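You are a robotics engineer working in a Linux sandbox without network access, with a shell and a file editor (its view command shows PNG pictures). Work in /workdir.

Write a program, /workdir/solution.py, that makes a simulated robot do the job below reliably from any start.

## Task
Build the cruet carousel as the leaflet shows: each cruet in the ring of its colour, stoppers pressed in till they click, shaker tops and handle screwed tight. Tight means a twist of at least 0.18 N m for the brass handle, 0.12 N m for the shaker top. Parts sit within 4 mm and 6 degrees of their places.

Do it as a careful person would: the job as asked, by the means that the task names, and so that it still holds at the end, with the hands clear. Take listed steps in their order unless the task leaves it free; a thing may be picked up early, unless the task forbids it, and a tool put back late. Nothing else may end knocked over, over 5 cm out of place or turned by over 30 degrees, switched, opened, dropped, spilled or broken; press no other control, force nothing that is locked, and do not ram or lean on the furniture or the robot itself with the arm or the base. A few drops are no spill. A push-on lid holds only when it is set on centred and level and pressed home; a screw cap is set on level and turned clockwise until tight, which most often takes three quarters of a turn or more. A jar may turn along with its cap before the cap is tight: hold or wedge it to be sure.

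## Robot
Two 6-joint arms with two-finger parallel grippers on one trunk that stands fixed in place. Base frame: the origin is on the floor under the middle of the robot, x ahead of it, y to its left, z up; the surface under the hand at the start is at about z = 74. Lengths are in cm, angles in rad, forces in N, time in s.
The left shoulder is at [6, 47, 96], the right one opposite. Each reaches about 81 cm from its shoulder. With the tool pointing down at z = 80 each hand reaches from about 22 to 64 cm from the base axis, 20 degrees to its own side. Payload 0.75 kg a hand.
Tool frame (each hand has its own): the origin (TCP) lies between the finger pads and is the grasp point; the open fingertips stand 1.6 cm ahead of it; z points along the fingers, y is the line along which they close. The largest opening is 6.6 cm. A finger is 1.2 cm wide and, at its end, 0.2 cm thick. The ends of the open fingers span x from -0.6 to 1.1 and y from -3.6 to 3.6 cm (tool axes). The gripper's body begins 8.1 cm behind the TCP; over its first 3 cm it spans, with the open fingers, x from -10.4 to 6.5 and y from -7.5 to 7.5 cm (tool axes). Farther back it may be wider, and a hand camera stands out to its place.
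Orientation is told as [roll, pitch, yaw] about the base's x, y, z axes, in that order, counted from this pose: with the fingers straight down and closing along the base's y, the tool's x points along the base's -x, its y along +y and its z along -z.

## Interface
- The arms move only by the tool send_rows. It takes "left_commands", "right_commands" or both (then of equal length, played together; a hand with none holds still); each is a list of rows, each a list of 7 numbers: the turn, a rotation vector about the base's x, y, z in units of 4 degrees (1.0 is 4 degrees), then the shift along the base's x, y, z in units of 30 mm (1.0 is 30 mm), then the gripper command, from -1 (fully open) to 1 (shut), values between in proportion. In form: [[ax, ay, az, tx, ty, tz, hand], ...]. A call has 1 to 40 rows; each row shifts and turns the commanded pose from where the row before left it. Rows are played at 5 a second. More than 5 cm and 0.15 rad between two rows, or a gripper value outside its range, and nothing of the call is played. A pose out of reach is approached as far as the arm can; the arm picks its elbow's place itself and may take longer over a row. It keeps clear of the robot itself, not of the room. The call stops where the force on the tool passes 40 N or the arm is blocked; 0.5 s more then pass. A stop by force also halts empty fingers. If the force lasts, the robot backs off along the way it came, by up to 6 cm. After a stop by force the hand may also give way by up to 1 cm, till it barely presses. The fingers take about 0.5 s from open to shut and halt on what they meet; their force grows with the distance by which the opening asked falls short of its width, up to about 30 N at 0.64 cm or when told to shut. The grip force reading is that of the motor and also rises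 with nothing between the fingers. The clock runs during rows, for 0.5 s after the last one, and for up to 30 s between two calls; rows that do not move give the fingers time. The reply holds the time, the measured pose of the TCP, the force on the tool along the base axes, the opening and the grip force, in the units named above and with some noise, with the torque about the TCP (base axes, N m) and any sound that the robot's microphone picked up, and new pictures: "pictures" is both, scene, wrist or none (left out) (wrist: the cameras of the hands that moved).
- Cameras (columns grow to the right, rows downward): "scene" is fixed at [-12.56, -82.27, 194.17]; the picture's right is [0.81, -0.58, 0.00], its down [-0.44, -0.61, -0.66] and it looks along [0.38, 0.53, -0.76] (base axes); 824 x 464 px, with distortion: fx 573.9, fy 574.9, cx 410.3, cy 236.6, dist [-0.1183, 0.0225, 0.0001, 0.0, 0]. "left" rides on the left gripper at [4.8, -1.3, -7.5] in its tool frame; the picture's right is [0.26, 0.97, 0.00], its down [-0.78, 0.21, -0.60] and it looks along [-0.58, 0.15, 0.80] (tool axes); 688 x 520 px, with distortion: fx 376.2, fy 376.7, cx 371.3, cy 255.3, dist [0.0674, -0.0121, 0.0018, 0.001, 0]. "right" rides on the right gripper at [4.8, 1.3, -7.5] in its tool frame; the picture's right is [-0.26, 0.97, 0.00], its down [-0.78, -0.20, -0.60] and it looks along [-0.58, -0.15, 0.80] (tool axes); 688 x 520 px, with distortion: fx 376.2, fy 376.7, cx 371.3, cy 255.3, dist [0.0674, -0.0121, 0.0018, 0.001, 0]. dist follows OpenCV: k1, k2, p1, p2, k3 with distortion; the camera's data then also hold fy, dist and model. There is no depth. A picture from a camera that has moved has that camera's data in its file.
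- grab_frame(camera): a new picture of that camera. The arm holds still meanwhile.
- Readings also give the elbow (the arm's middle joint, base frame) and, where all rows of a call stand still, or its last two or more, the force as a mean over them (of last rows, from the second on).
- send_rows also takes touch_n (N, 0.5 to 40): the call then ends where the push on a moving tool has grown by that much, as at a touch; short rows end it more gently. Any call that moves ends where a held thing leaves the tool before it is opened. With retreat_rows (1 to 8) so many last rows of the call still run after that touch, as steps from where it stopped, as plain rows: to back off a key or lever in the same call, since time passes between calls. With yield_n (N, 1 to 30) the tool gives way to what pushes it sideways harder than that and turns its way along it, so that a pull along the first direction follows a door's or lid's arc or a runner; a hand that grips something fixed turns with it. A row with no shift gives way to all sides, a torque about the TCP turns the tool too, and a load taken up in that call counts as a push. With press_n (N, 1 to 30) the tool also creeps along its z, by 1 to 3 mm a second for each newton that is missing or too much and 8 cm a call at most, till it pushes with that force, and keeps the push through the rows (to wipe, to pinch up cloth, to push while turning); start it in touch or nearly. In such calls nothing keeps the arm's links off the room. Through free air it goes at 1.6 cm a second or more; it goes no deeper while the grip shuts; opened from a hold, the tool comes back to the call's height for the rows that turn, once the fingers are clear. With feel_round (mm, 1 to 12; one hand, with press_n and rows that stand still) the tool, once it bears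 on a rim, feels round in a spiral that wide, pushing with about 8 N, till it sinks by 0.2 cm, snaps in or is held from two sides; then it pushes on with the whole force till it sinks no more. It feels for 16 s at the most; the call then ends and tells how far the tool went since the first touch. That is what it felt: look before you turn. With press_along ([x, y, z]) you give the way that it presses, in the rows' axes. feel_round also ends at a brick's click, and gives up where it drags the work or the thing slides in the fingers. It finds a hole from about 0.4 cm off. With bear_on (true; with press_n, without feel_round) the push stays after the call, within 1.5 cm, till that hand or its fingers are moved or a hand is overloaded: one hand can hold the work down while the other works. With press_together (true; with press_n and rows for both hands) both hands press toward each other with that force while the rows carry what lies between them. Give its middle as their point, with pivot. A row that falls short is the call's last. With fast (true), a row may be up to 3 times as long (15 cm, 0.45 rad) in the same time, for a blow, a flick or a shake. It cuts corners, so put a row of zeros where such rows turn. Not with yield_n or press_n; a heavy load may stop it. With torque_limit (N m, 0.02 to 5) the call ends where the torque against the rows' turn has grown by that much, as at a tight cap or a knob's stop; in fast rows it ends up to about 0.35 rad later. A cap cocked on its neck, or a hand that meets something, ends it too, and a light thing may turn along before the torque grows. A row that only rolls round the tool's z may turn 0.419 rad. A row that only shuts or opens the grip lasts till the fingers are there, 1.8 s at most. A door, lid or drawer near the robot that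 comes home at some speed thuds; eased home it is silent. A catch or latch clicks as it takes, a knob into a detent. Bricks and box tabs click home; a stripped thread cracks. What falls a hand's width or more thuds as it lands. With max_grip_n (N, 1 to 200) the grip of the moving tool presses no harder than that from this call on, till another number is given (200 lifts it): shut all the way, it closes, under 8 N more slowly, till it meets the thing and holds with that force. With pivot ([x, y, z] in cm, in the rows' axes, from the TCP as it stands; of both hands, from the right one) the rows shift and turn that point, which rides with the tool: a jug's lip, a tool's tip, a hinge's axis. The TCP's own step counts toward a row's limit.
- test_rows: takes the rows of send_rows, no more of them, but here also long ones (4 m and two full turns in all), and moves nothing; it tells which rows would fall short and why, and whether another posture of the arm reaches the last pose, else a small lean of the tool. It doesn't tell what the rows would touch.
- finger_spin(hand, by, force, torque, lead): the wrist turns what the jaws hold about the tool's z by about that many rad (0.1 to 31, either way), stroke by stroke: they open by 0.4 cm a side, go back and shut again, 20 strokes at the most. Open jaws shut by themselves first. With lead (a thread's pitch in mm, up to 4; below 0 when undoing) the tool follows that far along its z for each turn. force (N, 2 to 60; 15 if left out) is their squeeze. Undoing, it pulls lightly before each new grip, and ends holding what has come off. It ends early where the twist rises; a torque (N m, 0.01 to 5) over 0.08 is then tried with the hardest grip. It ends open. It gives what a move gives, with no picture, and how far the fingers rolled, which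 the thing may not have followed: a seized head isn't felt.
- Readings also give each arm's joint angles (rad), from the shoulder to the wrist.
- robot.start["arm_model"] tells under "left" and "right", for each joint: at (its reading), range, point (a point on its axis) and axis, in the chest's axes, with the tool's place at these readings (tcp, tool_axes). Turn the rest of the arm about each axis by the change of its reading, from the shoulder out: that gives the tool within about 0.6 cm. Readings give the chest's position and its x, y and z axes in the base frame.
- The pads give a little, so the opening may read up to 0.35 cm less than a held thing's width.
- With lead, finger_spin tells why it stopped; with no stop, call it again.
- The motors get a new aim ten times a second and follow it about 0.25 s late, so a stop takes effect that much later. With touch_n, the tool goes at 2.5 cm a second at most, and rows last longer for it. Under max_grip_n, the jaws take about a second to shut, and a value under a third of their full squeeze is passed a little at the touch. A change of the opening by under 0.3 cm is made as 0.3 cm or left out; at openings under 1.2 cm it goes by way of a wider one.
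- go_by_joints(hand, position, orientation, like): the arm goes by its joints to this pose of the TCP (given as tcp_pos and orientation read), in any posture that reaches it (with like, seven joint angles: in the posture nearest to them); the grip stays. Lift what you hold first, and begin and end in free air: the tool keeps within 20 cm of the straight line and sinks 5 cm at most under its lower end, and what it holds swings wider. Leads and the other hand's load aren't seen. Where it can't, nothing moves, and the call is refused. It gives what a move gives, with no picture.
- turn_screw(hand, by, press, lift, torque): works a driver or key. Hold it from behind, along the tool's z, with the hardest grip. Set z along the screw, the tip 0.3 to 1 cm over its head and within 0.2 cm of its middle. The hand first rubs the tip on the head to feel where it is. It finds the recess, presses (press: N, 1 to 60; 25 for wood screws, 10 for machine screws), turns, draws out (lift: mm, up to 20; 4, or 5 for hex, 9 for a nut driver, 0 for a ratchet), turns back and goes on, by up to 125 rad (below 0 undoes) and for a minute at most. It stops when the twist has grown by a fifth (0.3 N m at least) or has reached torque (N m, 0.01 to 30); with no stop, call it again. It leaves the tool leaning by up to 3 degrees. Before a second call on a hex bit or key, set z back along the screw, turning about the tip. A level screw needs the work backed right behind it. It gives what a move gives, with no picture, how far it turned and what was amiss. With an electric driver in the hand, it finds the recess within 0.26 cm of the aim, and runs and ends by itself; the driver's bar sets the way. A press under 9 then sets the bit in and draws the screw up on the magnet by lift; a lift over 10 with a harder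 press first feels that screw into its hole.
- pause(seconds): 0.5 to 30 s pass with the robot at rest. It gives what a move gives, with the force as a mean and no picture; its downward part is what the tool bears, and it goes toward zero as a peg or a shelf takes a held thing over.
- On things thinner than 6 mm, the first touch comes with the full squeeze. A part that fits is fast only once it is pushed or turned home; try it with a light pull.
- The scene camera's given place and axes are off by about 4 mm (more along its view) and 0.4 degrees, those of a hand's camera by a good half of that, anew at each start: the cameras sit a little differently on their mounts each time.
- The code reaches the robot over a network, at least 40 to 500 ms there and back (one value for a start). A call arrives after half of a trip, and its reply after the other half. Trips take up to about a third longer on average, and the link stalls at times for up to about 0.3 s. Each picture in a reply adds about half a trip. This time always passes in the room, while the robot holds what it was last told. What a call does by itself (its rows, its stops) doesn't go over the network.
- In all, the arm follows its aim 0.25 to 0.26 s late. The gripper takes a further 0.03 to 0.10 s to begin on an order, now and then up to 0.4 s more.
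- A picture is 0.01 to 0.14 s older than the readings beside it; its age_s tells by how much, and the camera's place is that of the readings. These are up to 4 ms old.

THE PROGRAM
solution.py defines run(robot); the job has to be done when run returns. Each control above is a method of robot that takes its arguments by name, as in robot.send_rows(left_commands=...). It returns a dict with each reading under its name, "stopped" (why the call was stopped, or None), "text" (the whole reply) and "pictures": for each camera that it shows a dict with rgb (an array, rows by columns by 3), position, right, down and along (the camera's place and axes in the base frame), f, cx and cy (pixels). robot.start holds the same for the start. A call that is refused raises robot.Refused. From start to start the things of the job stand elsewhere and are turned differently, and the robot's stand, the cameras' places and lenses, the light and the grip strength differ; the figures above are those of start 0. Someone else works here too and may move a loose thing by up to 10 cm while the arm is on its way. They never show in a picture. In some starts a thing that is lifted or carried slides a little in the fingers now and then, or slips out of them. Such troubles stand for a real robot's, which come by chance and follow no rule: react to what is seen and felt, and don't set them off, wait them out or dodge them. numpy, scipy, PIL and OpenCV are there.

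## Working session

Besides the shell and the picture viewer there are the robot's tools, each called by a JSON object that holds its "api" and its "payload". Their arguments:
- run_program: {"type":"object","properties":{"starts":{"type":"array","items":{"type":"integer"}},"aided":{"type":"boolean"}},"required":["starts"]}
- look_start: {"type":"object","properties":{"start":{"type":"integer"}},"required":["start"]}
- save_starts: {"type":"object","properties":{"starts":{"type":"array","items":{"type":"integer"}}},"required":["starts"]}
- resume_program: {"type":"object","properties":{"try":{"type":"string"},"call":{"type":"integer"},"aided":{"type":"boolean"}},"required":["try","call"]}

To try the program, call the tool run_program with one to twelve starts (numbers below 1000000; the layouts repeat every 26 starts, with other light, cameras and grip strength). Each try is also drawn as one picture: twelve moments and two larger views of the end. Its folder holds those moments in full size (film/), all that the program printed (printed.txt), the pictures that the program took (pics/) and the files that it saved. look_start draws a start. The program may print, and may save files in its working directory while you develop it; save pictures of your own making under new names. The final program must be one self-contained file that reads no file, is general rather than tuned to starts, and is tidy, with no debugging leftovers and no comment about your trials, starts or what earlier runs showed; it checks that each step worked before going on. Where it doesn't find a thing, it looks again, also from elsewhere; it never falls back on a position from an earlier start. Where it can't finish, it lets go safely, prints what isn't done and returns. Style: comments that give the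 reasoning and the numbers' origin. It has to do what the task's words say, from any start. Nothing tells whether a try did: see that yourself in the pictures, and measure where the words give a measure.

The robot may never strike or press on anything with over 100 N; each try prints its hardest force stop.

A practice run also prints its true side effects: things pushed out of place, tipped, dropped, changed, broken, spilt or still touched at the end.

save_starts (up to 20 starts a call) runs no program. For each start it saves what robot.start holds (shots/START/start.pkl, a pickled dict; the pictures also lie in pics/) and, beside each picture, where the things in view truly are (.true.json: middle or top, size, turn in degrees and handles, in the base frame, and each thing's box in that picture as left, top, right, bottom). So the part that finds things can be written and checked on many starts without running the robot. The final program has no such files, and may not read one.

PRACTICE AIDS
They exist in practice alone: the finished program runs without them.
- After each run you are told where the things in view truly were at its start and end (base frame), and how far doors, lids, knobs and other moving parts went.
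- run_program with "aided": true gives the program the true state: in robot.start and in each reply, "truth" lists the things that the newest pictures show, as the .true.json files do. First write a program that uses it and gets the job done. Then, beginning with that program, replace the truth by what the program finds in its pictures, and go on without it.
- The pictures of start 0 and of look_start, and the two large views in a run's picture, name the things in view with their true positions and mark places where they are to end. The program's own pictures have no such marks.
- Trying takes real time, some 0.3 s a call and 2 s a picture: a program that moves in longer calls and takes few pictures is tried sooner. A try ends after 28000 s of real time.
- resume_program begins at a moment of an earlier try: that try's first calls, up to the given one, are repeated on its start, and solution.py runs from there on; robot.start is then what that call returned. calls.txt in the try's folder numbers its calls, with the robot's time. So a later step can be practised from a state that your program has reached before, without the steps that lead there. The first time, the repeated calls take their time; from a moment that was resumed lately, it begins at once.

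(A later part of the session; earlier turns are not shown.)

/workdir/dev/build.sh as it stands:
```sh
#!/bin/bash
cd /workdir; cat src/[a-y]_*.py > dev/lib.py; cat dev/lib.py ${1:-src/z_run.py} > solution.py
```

View /workdir/v/a.png

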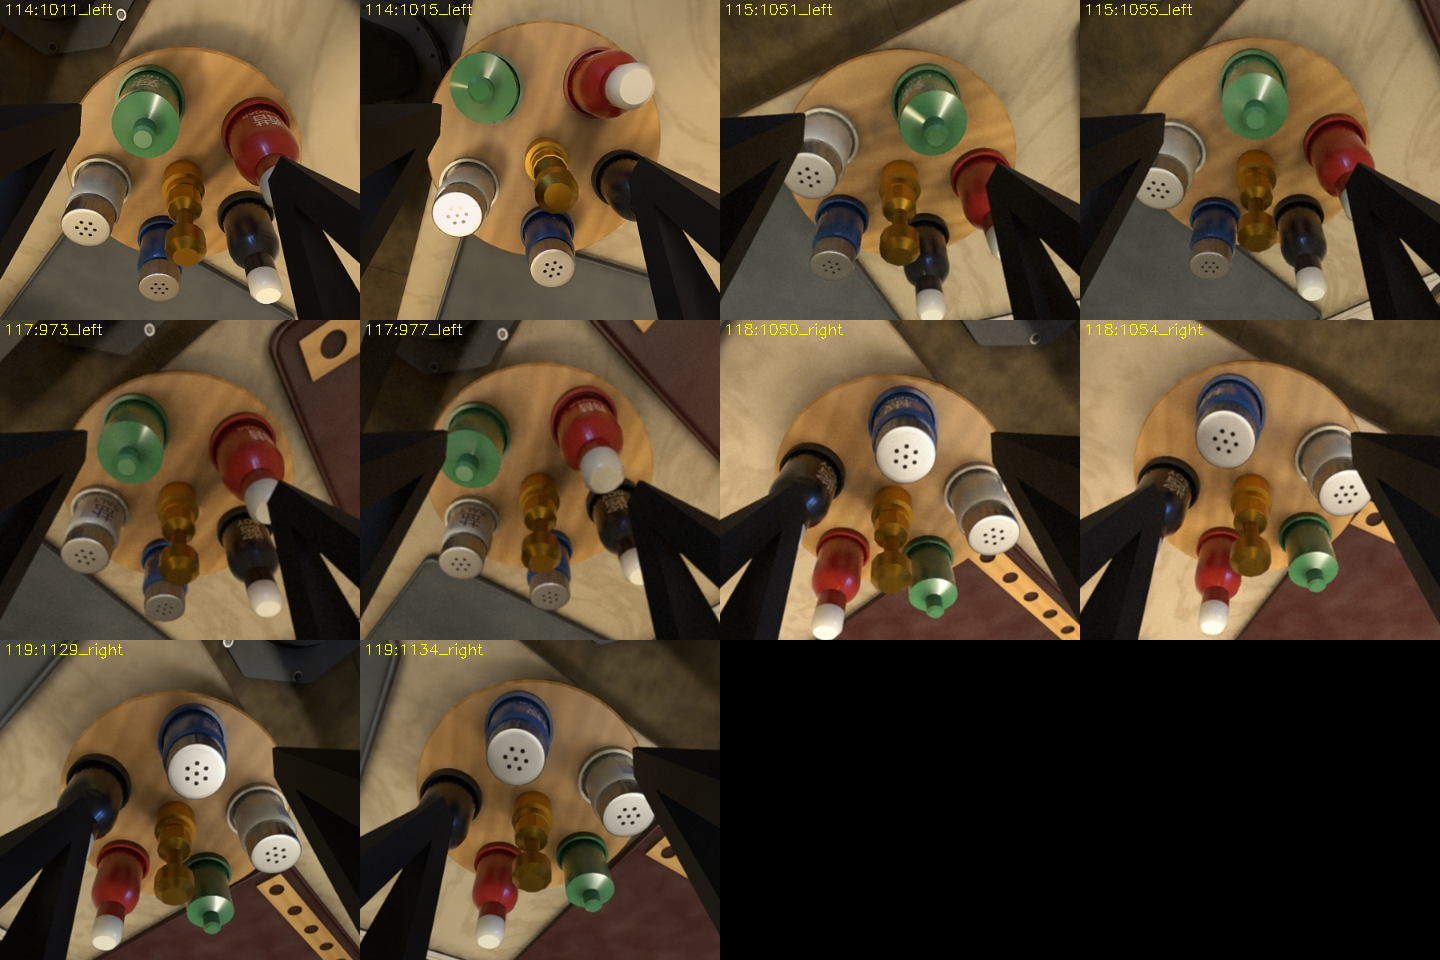

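View /workdir/v/b.png

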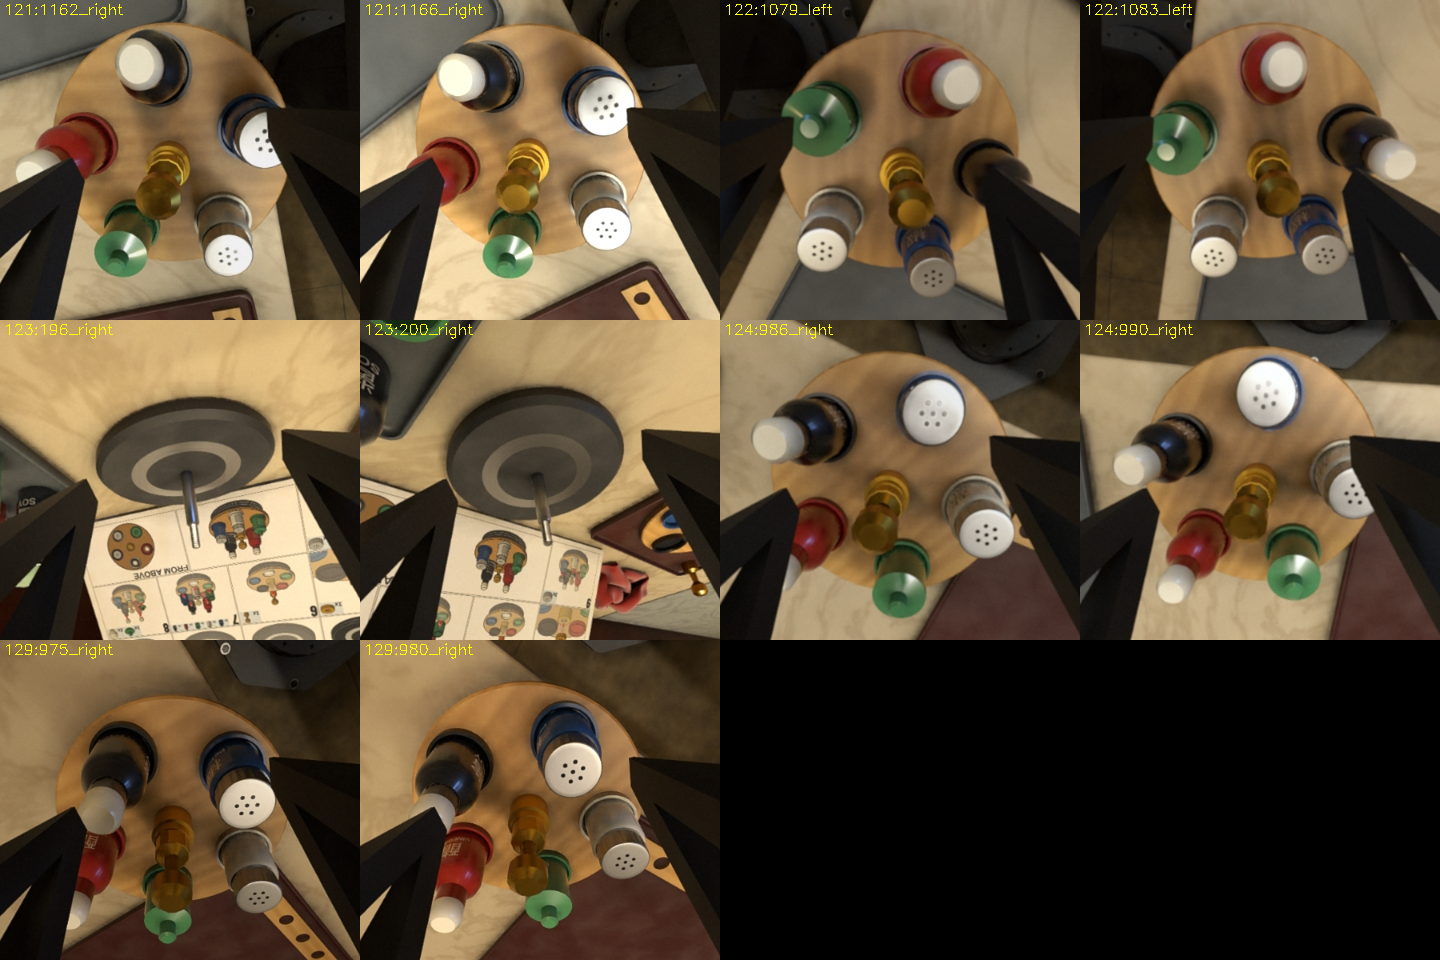

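```bash
cd /workdir; cat dev/z33.py; for d in runs/039_start1*; do echo "$d: $(tr '\n' '|' < $d/printed.txt | cut -c1-420)"; done; grep -n -i -E "#.*\b(trial|start [0-9]|starts|earlier run|runs showed|debug|todo)\b" solution.py; grep -n -E "open\(|pickle|import os|truth|imwrite|imread" solution.py; head -30 solution.py; python -m pyflakes solution.py 2>&1 | head
```

```text
import cv2,glob,os,sys,numpy as np
d='/workdir/runs/'+sys.argv[1].replace('.','_start'); a,b=int(sys.argv[2]),int(sys.argv[3]); step=int(sys.argv[4]) if len(sys.argv)>4 else 1
fs=sorted(glob.glob(d+'/pics/*.png'),key=lambda x:int(os.path.basename(x).split('_')[0]))
calls=[l.split() for l in open(d+'/calls.txt') if 'grab_frame' in l]; fs=fs[-len(calls):]
sel=[(c,f) for c,f in zip(calls,fs) if a<=int(c[0])<=b][::step][:30]
w=240 if len(sel)>12 else 360; n=1440//w; ims=[]
for c,f in sel:
    im=cv2.resize(cv2.imread(f),(w,w*3//4),interpolation=cv2.INTER_AREA); cv2.putText(im,'%s %ss %s'%(c[0],c[1],f.split('_')[-1][0]),(3,14),0,.5,(0,255,255),1); ims.append(im)
ims+=[np.zeros_like(ims[0])]*(-len(ims)%n)
cv2.imwrite('/workdir/v/%s.png'%(sys.argv[5] if len(sys.argv)>5 else 'a'),np.vstack([np.hstack(ims[i:i+n]) for i in range(0,len(ims),n)]))
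runs/039_start114: Looking again, since the fingers missed the lid.|The carousel is built.|
runs/039_start115: Easing the handle, since it has jammed short of its seat.|The carousel is built.|
runs/039_start117: The carousel is built.|
runs/039_start118: The carousel is built.|
runs/039_start119: Easing the handle, since it has jammed short of its seat.|Easing the handle, since it has jammed short of its seat.|The carousel is built.|
runs/039_start121: Looking again, since the stopper is not where it was.|Looking again, since the stopper has not clicked.|Looking again, since the stopper has not clicked.|Looking again, since the stopper has not clicked.|Looking again, since the fingers missed the stopper.|The carousel is built.|
runs/039_start122: Easing the handle, since it has jammed short of its seat.|Looking again, since the pepper is not where it was.|The carousel is built.|
runs/039_start123: Looking again, since the carousel is not where it was.|Looking again, since the foot is out of reach.|Looking again, since the foot is out of reach.|Looking again, since the foot is out of reach.|Looking again, since the foot is out of reach.|Looking again, since the foot is out of reach.|Looking again, since the foot is out of reach.|Looking again, since the foot is out of reach.|Looking again, since the foot is out
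runs/039_start124: Looking again, since the fingers missed the lid.|The carousel is built.|
runs/039_start129: The carousel is built.|
"""Builds the cruet carousel in the leaflet's order, and checks each step by sight, touch or sound.

The arms' readings are off by several degrees, so the hands first survey the table, and the arms are
calibrated from these pictures. Parts are found by fitting their known sections to the pictures' edges.
While one hand sets a part in, the other's camera watches from the side. Threads are turned till the
wrist feels the twist that the task asks for, and stoppers are pressed till the click is heard.

Lengths are in cm, angles in rad and forces in N; places are in the base frame.
"""
import collections
import contextlib
import itertools
import math

import cv2
import numpy as np
from scipy import sparse
from scipy.optimize import linear_sum_assignment
from scipy.spatial import ConvexHull, cKDTree
from scipy.spatial.transform import Rotation

X_AXIS, Y_AXIS, UP = np.eye(3)
TOOL_DOWN = np.diag([-1.0, 1.0, -1.0])  # tool axes at roll = pitch = yaw = 0


def turn(vector):
    """Rotation matrix of a rotation vector."""
    return cv2.Rodrigues(np.asarray(vector, float))[0]
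python3.13: No module named pyflakes
```

```bash
cd /workdir; python dev/z33.py 039.121 640 930 3 a; grep -n "def press" -A48 src/m_turn.py
```

```text
342:    def press(self, thing):
343-        """Presses a stopper in with the tips of the shut fingers, harder and harder till it clicks."""
344-        bench, link, best = self.bench, self.bench.link, (-math.inf, None, None)
345-        for lean, arm in itertools.product((0.0, 0.15, 0.3, 0.45, 0.6), bench.arms):
346-            R = attitude(0.0, lean)  # a leaning tip bears on its corner
347-            grip = Pose(UP * thing.height - R @ [PAD_X + min(3.0 * lean, 0.6), 0.0, TIP_Z], R)
348-            merit, frame = best_stance(arm, frames_at(thing.pose.p), grip, [0.0], bench.posts(thing), None, 3.0)
349-            if merit - lean > best[0]:
350-                best = (merit - lean, arm, frame @ grip)
351-        _, arm, goal = best
352-        if arm and not link.clicked:  # it may have clicked as it was set in
353-            goal = goal.shifted(self.hover_over(arm, thing, [goal], 4.0))
354-            arm.shut(30)
355-            arm.line_up(goal.shifted(UP * 0.4), 0.15)
356-            for force in (10.0, 15.0, 20.0, 25.0):
357-                if link.clicked or arm.bear([goal], -UP * force):
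358-                    break
359-            arm.relax()
360-            bench.rise(arm)
361-        if not link.clicked:
362-            raise Trouble("the stopper has not clicked")
363-        seat = self.carousel.seats[thing]
364-        link.clicked, seat.loose, seat.proud = False, False, 0.0
```

View /workdir/v/a.png

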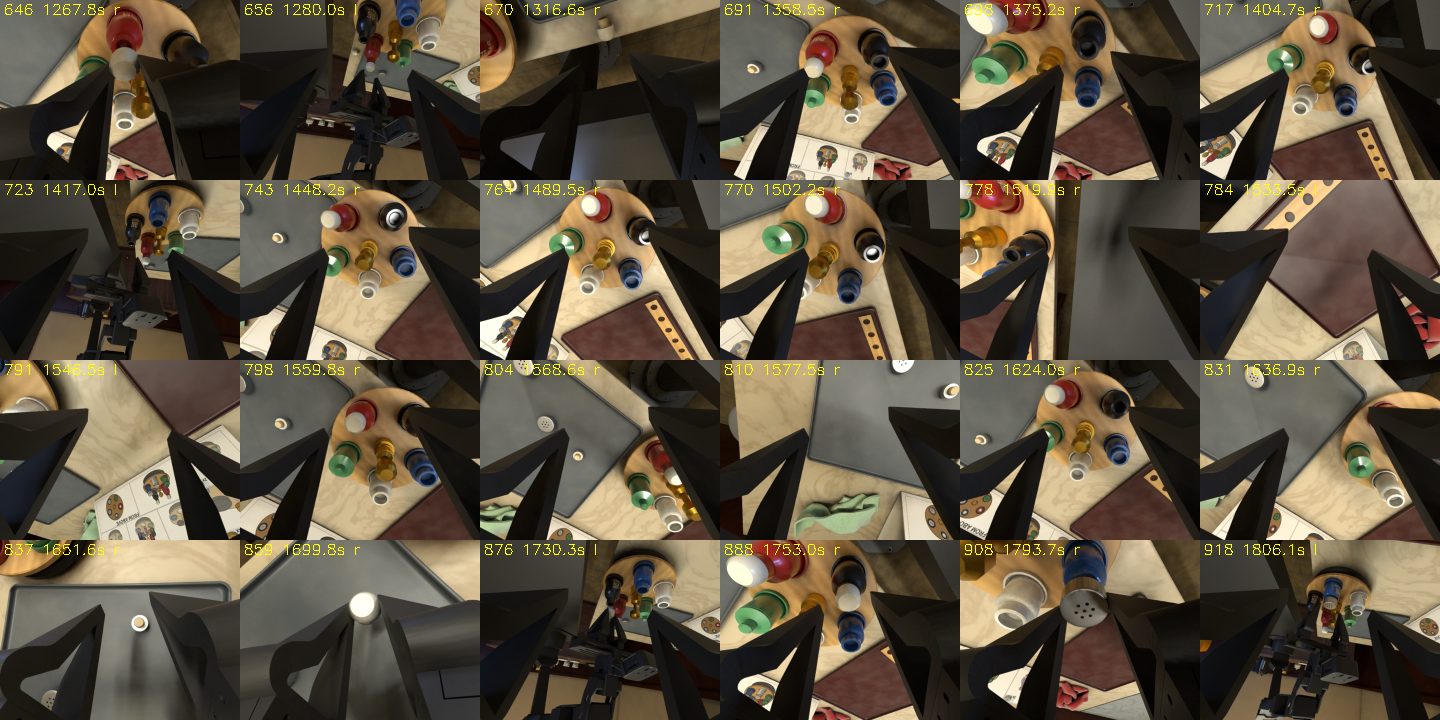

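```bash
cd /workdir; python dev/z33.py 039.121 660 700 1 a; sed -n 655,700p runs/039_start121/calls.txt | tr '\n' ';'; grep -n "def looks_right" -A32 src/j_scout.py; grep -n "def measure" -A30 src/k_carousel.py
```

```text
655 1279.7 s grab_frame;656 1280.0 s grab_frame;657 1284.7 s send_rows;658 1287.0 s send_rows;659 1290.2 s send_rows;660 1290.3 s grab_frame;661 1290.7 s grab_frame;662 1292.8 s send_rows;663 1294.7 s send_rows;664 1296.4 s send_rows;665 1298.1 s send_rows;666 1299.8 s send_rows;667 1301.1 s send_rows;668 1302.2 s send_rows;669 1316.4 s send_rows;670 1316.6 s grab_frame;671 1320.1 s send_rows;672 1322.0 s send_rows;673 1323.2 s send_rows;674 1324.3 s send_rows;675 1325.5 s send_rows;676 1334.0 s send_rows;677 1334.2 s grab_frame;678 1336.1 s send_rows;679 1337.5 s send_rows;680 1338.9 s send_rows;681 1340.2 s send_rows;682 1341.9 s send_rows;683 1347.0 s send_rows;684 1347.2 s grab_frame;685 1348.6 s send_rows;686 1349.5 s send_rows;687 1350.8 s send_rows;688 1351.7 s send_rows;689 1355.9 s send_rows;690 1358.3 s send_rows;691 1358.5 s grab_frame;692 1361.3 s send_rows;693 1361.5 s grab_frame;694 1363.8 s send_rows;695 1364.0 s grab_frame;696 1372.4 s send_rows;697 1375.0 s send_rows;698 1375.2 s grab_frame;699 1375.5 s grab_frame;700 1378.6 s send_rows;139:    def looks_right(self, thing, views):
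140-        """Whether a thing has its kind's colour, and, if it is a cruet, not rather that of another."""
141-        if thing.kind not in COLOURS:
142-            return True
143-        colours = thing.colours(views, self.bench.things)
144-        kinds = CRUETS if thing.kind in CRUETS else [thing.kind]
145-        gaps = {kind: colour_gap(colours, kind) for kind in kinds if len(colours)}
146-        return bool(gaps) and gaps[thing.kind] == min(gaps.values()) < 0.6
147-
148-    def examine(self, thing, views):
149-        """Fits a thing to the views, and also the other way round, which often looks much the same: (share, thing)."""
150-        things, standing = self.bench.things, thing.upright() or thing.inverted()
151-
152-        def share_of(trial):
153-            reaches = (4, 2, 2) if standing else (8, 5, 3, 2, 2)  # a lying one's yaw is known to 8 degrees only
154-            return fit([([trial], (0.2, 0.2, 0, 0, 0, 0.2))], views, things, reaches)[trial]
155-
156-        trials = [(share_of(thing), thing)]
157-        if trials[0][0] > SEEN and rests(thing.kind)[-1].tilt() > 3.0:
158-            for R in (np.eye(3), turn(math.pi * (X_AXIS if standing else UP))):
159-                trial = Thing(thing.kind, Pose(thing.middle() - R @ thing.middle(), R) @ thing.pose)
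160-                scan([trial], shift_grid(X_AXIS, Y_AXIS, 0.5, 0.08), views, things)
161-                trials.append((share_of(trial), trial))
162-        return max(trials, key=lambda trial: trial[0])
163-
164-    def spot(self, chart, kind, count, on_decks=False, least=LIKELY):
165-        """Adds up to count things of a kind that the chart shows and that are not yet known; returns them."""
166-        bench, shares = self.bench, {}
167-        radius = KINDS[kind][0][0].radius
168-        # A scrap of edge proves nothing: a single view of the smallest part has some 25 points.
169-        # A ball that has rolled off to a far corner has 16, but is told by its glint.
170-        scrap = 12 if kind == "ball" and on_decks else 20
171-        for rest, (level, free) in itertools.product(rests(kind), self.grounds(chart, radius, on_decks)):
161:    def measure(self, views, thing, seat):
162-        """Finds a part that should be at its seat, by itself; tells whether it shows there."""
163-        things = self.bench.things
164-        thing.pose = Pose(seat.place(seat.proud), turn(UP * thing.pose.yaw()))
165-        if thing.kind == "ball":
166-            return fit([([thing], (0.1, 0.1, 0, 0, 0, 0))], views, things, (5, 3, 2, 2), True)[thing] > SEEN
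167-        if thing.kind in DECKS:
168-            find_spin(thing, views)
169-        start, rises = thing.pose, np.arange(-0.1, seat.catches[-1] + 0.3, 0.04) - seat.proud
170-        scan([thing], np.outer(rises, [0, 0, 1, 0, 0, 0]), views, things)
171-        share = fit([([thing], (0.15, 0.15, 0.15, 0.03, 0.03, 0.03))], views, things, (5, 3, 2, 2), True)[thing]
172-        if share < SURE and thing.kind not in DECKS:  # it may sit askew; but a wide search finds more by chance
173-            found, thing.pose = thing.pose, start
174-            askew = self.find_askew(views, thing, rises[::3]) - 0.13
175-            share, thing.pose = max((share, found), (askew, thing.pose), key=lambda trial: trial[0])
176-        # The rims of an empty seat can pass for those of its part, so they must not show themselves.
177-        return share > max(SEEN, showing_through(thing, seat.host, views, things) + 0.12)
178-
179-    def find_askew(self, views, thing, rises):
180-        """Searches for a part up to 1 cm and 25 degrees off where it is thought to be; returns the share that shows."""
181-        things, level, trials = self.bench.things, thing.pose, []
182-        shifts = np.concatenate([shift_grid(X_AXIS, Y_AXIS, 1.0, 0.1) + np.r_[UP * rise, 0, 0, 0] for rise in rises])
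183-        for tip in [np.zeros(3)] + [0.09 * math.sqrt(k) * heading(2.4 * k) for k in range(1, 20)]:
184-            thing.pose = level.moved(np.r_[-np.cross(tip, UP * thing.height / 2), tip])
185-            scan([thing], shifts, views, things)
186-            share = fit([([thing], (0.1, 0.1, 0.1, 0.06, 0.06, 0))], views, things, (5, 3, 2, 2))[thing]
187-            trials.append((share, thing.pose))
188-            if share > SURE + 0.1:
189-                break
190-        share, thing.pose = max(trials, key=lambda trial: trial[0])
191-        return share
```

View /workdir/v/a.png

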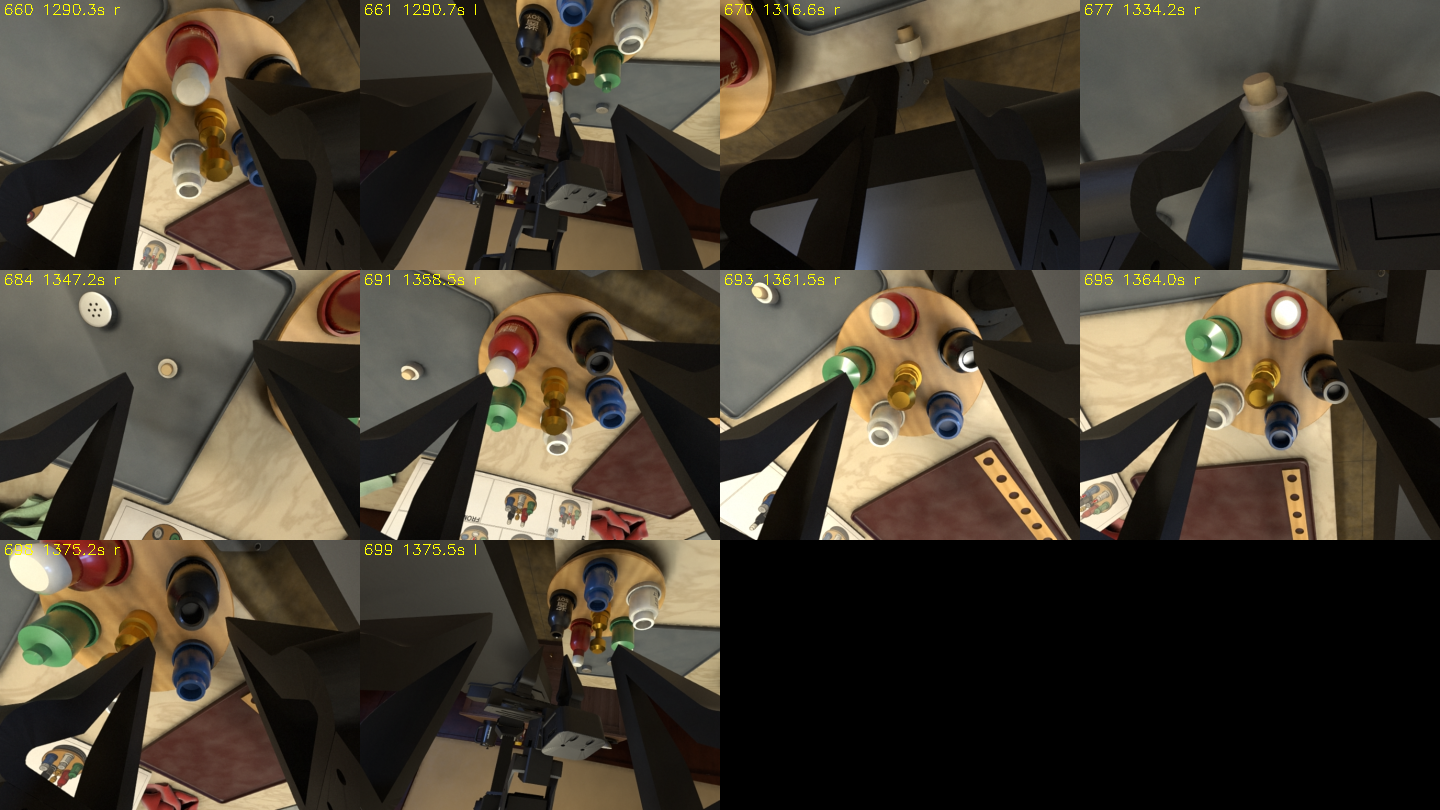

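```bash
cd /workdir; dev/build.sh; python -m py_compile solution.py && rm -rf __pycache__; cp solution.py dev/solution_v12.py; md5sum solution.py; diff dev/solution_v11.py solution.py | grep -c '^[<>]'; grep -c "_D\.\|wrapper" solution.py; tail -14 solution.py
```

```text
6a2598b4310040ffa5864c4149569e89  solution.py
51
0
        self.bench.park(arm)


def run(robot):
    job = Job(robot)
    job.work()
    for arm in job.upper_first():
        try:
            job.clear_hand(arm)
        except SETBACKS as trouble:
            print("The %s hand stays where it is, since %s." % (arm.side, trouble))
    left = [words for words, _ in job.steps_left()] + ["check the result"] * (not job.checked)
    left += ["make sure of the " + thing.kind for thing, seat in job.carousel.seats.items() if not seat.shows]
    print("Not done: %s." % "; ".join(left) if left else "The carousel is built.")
```

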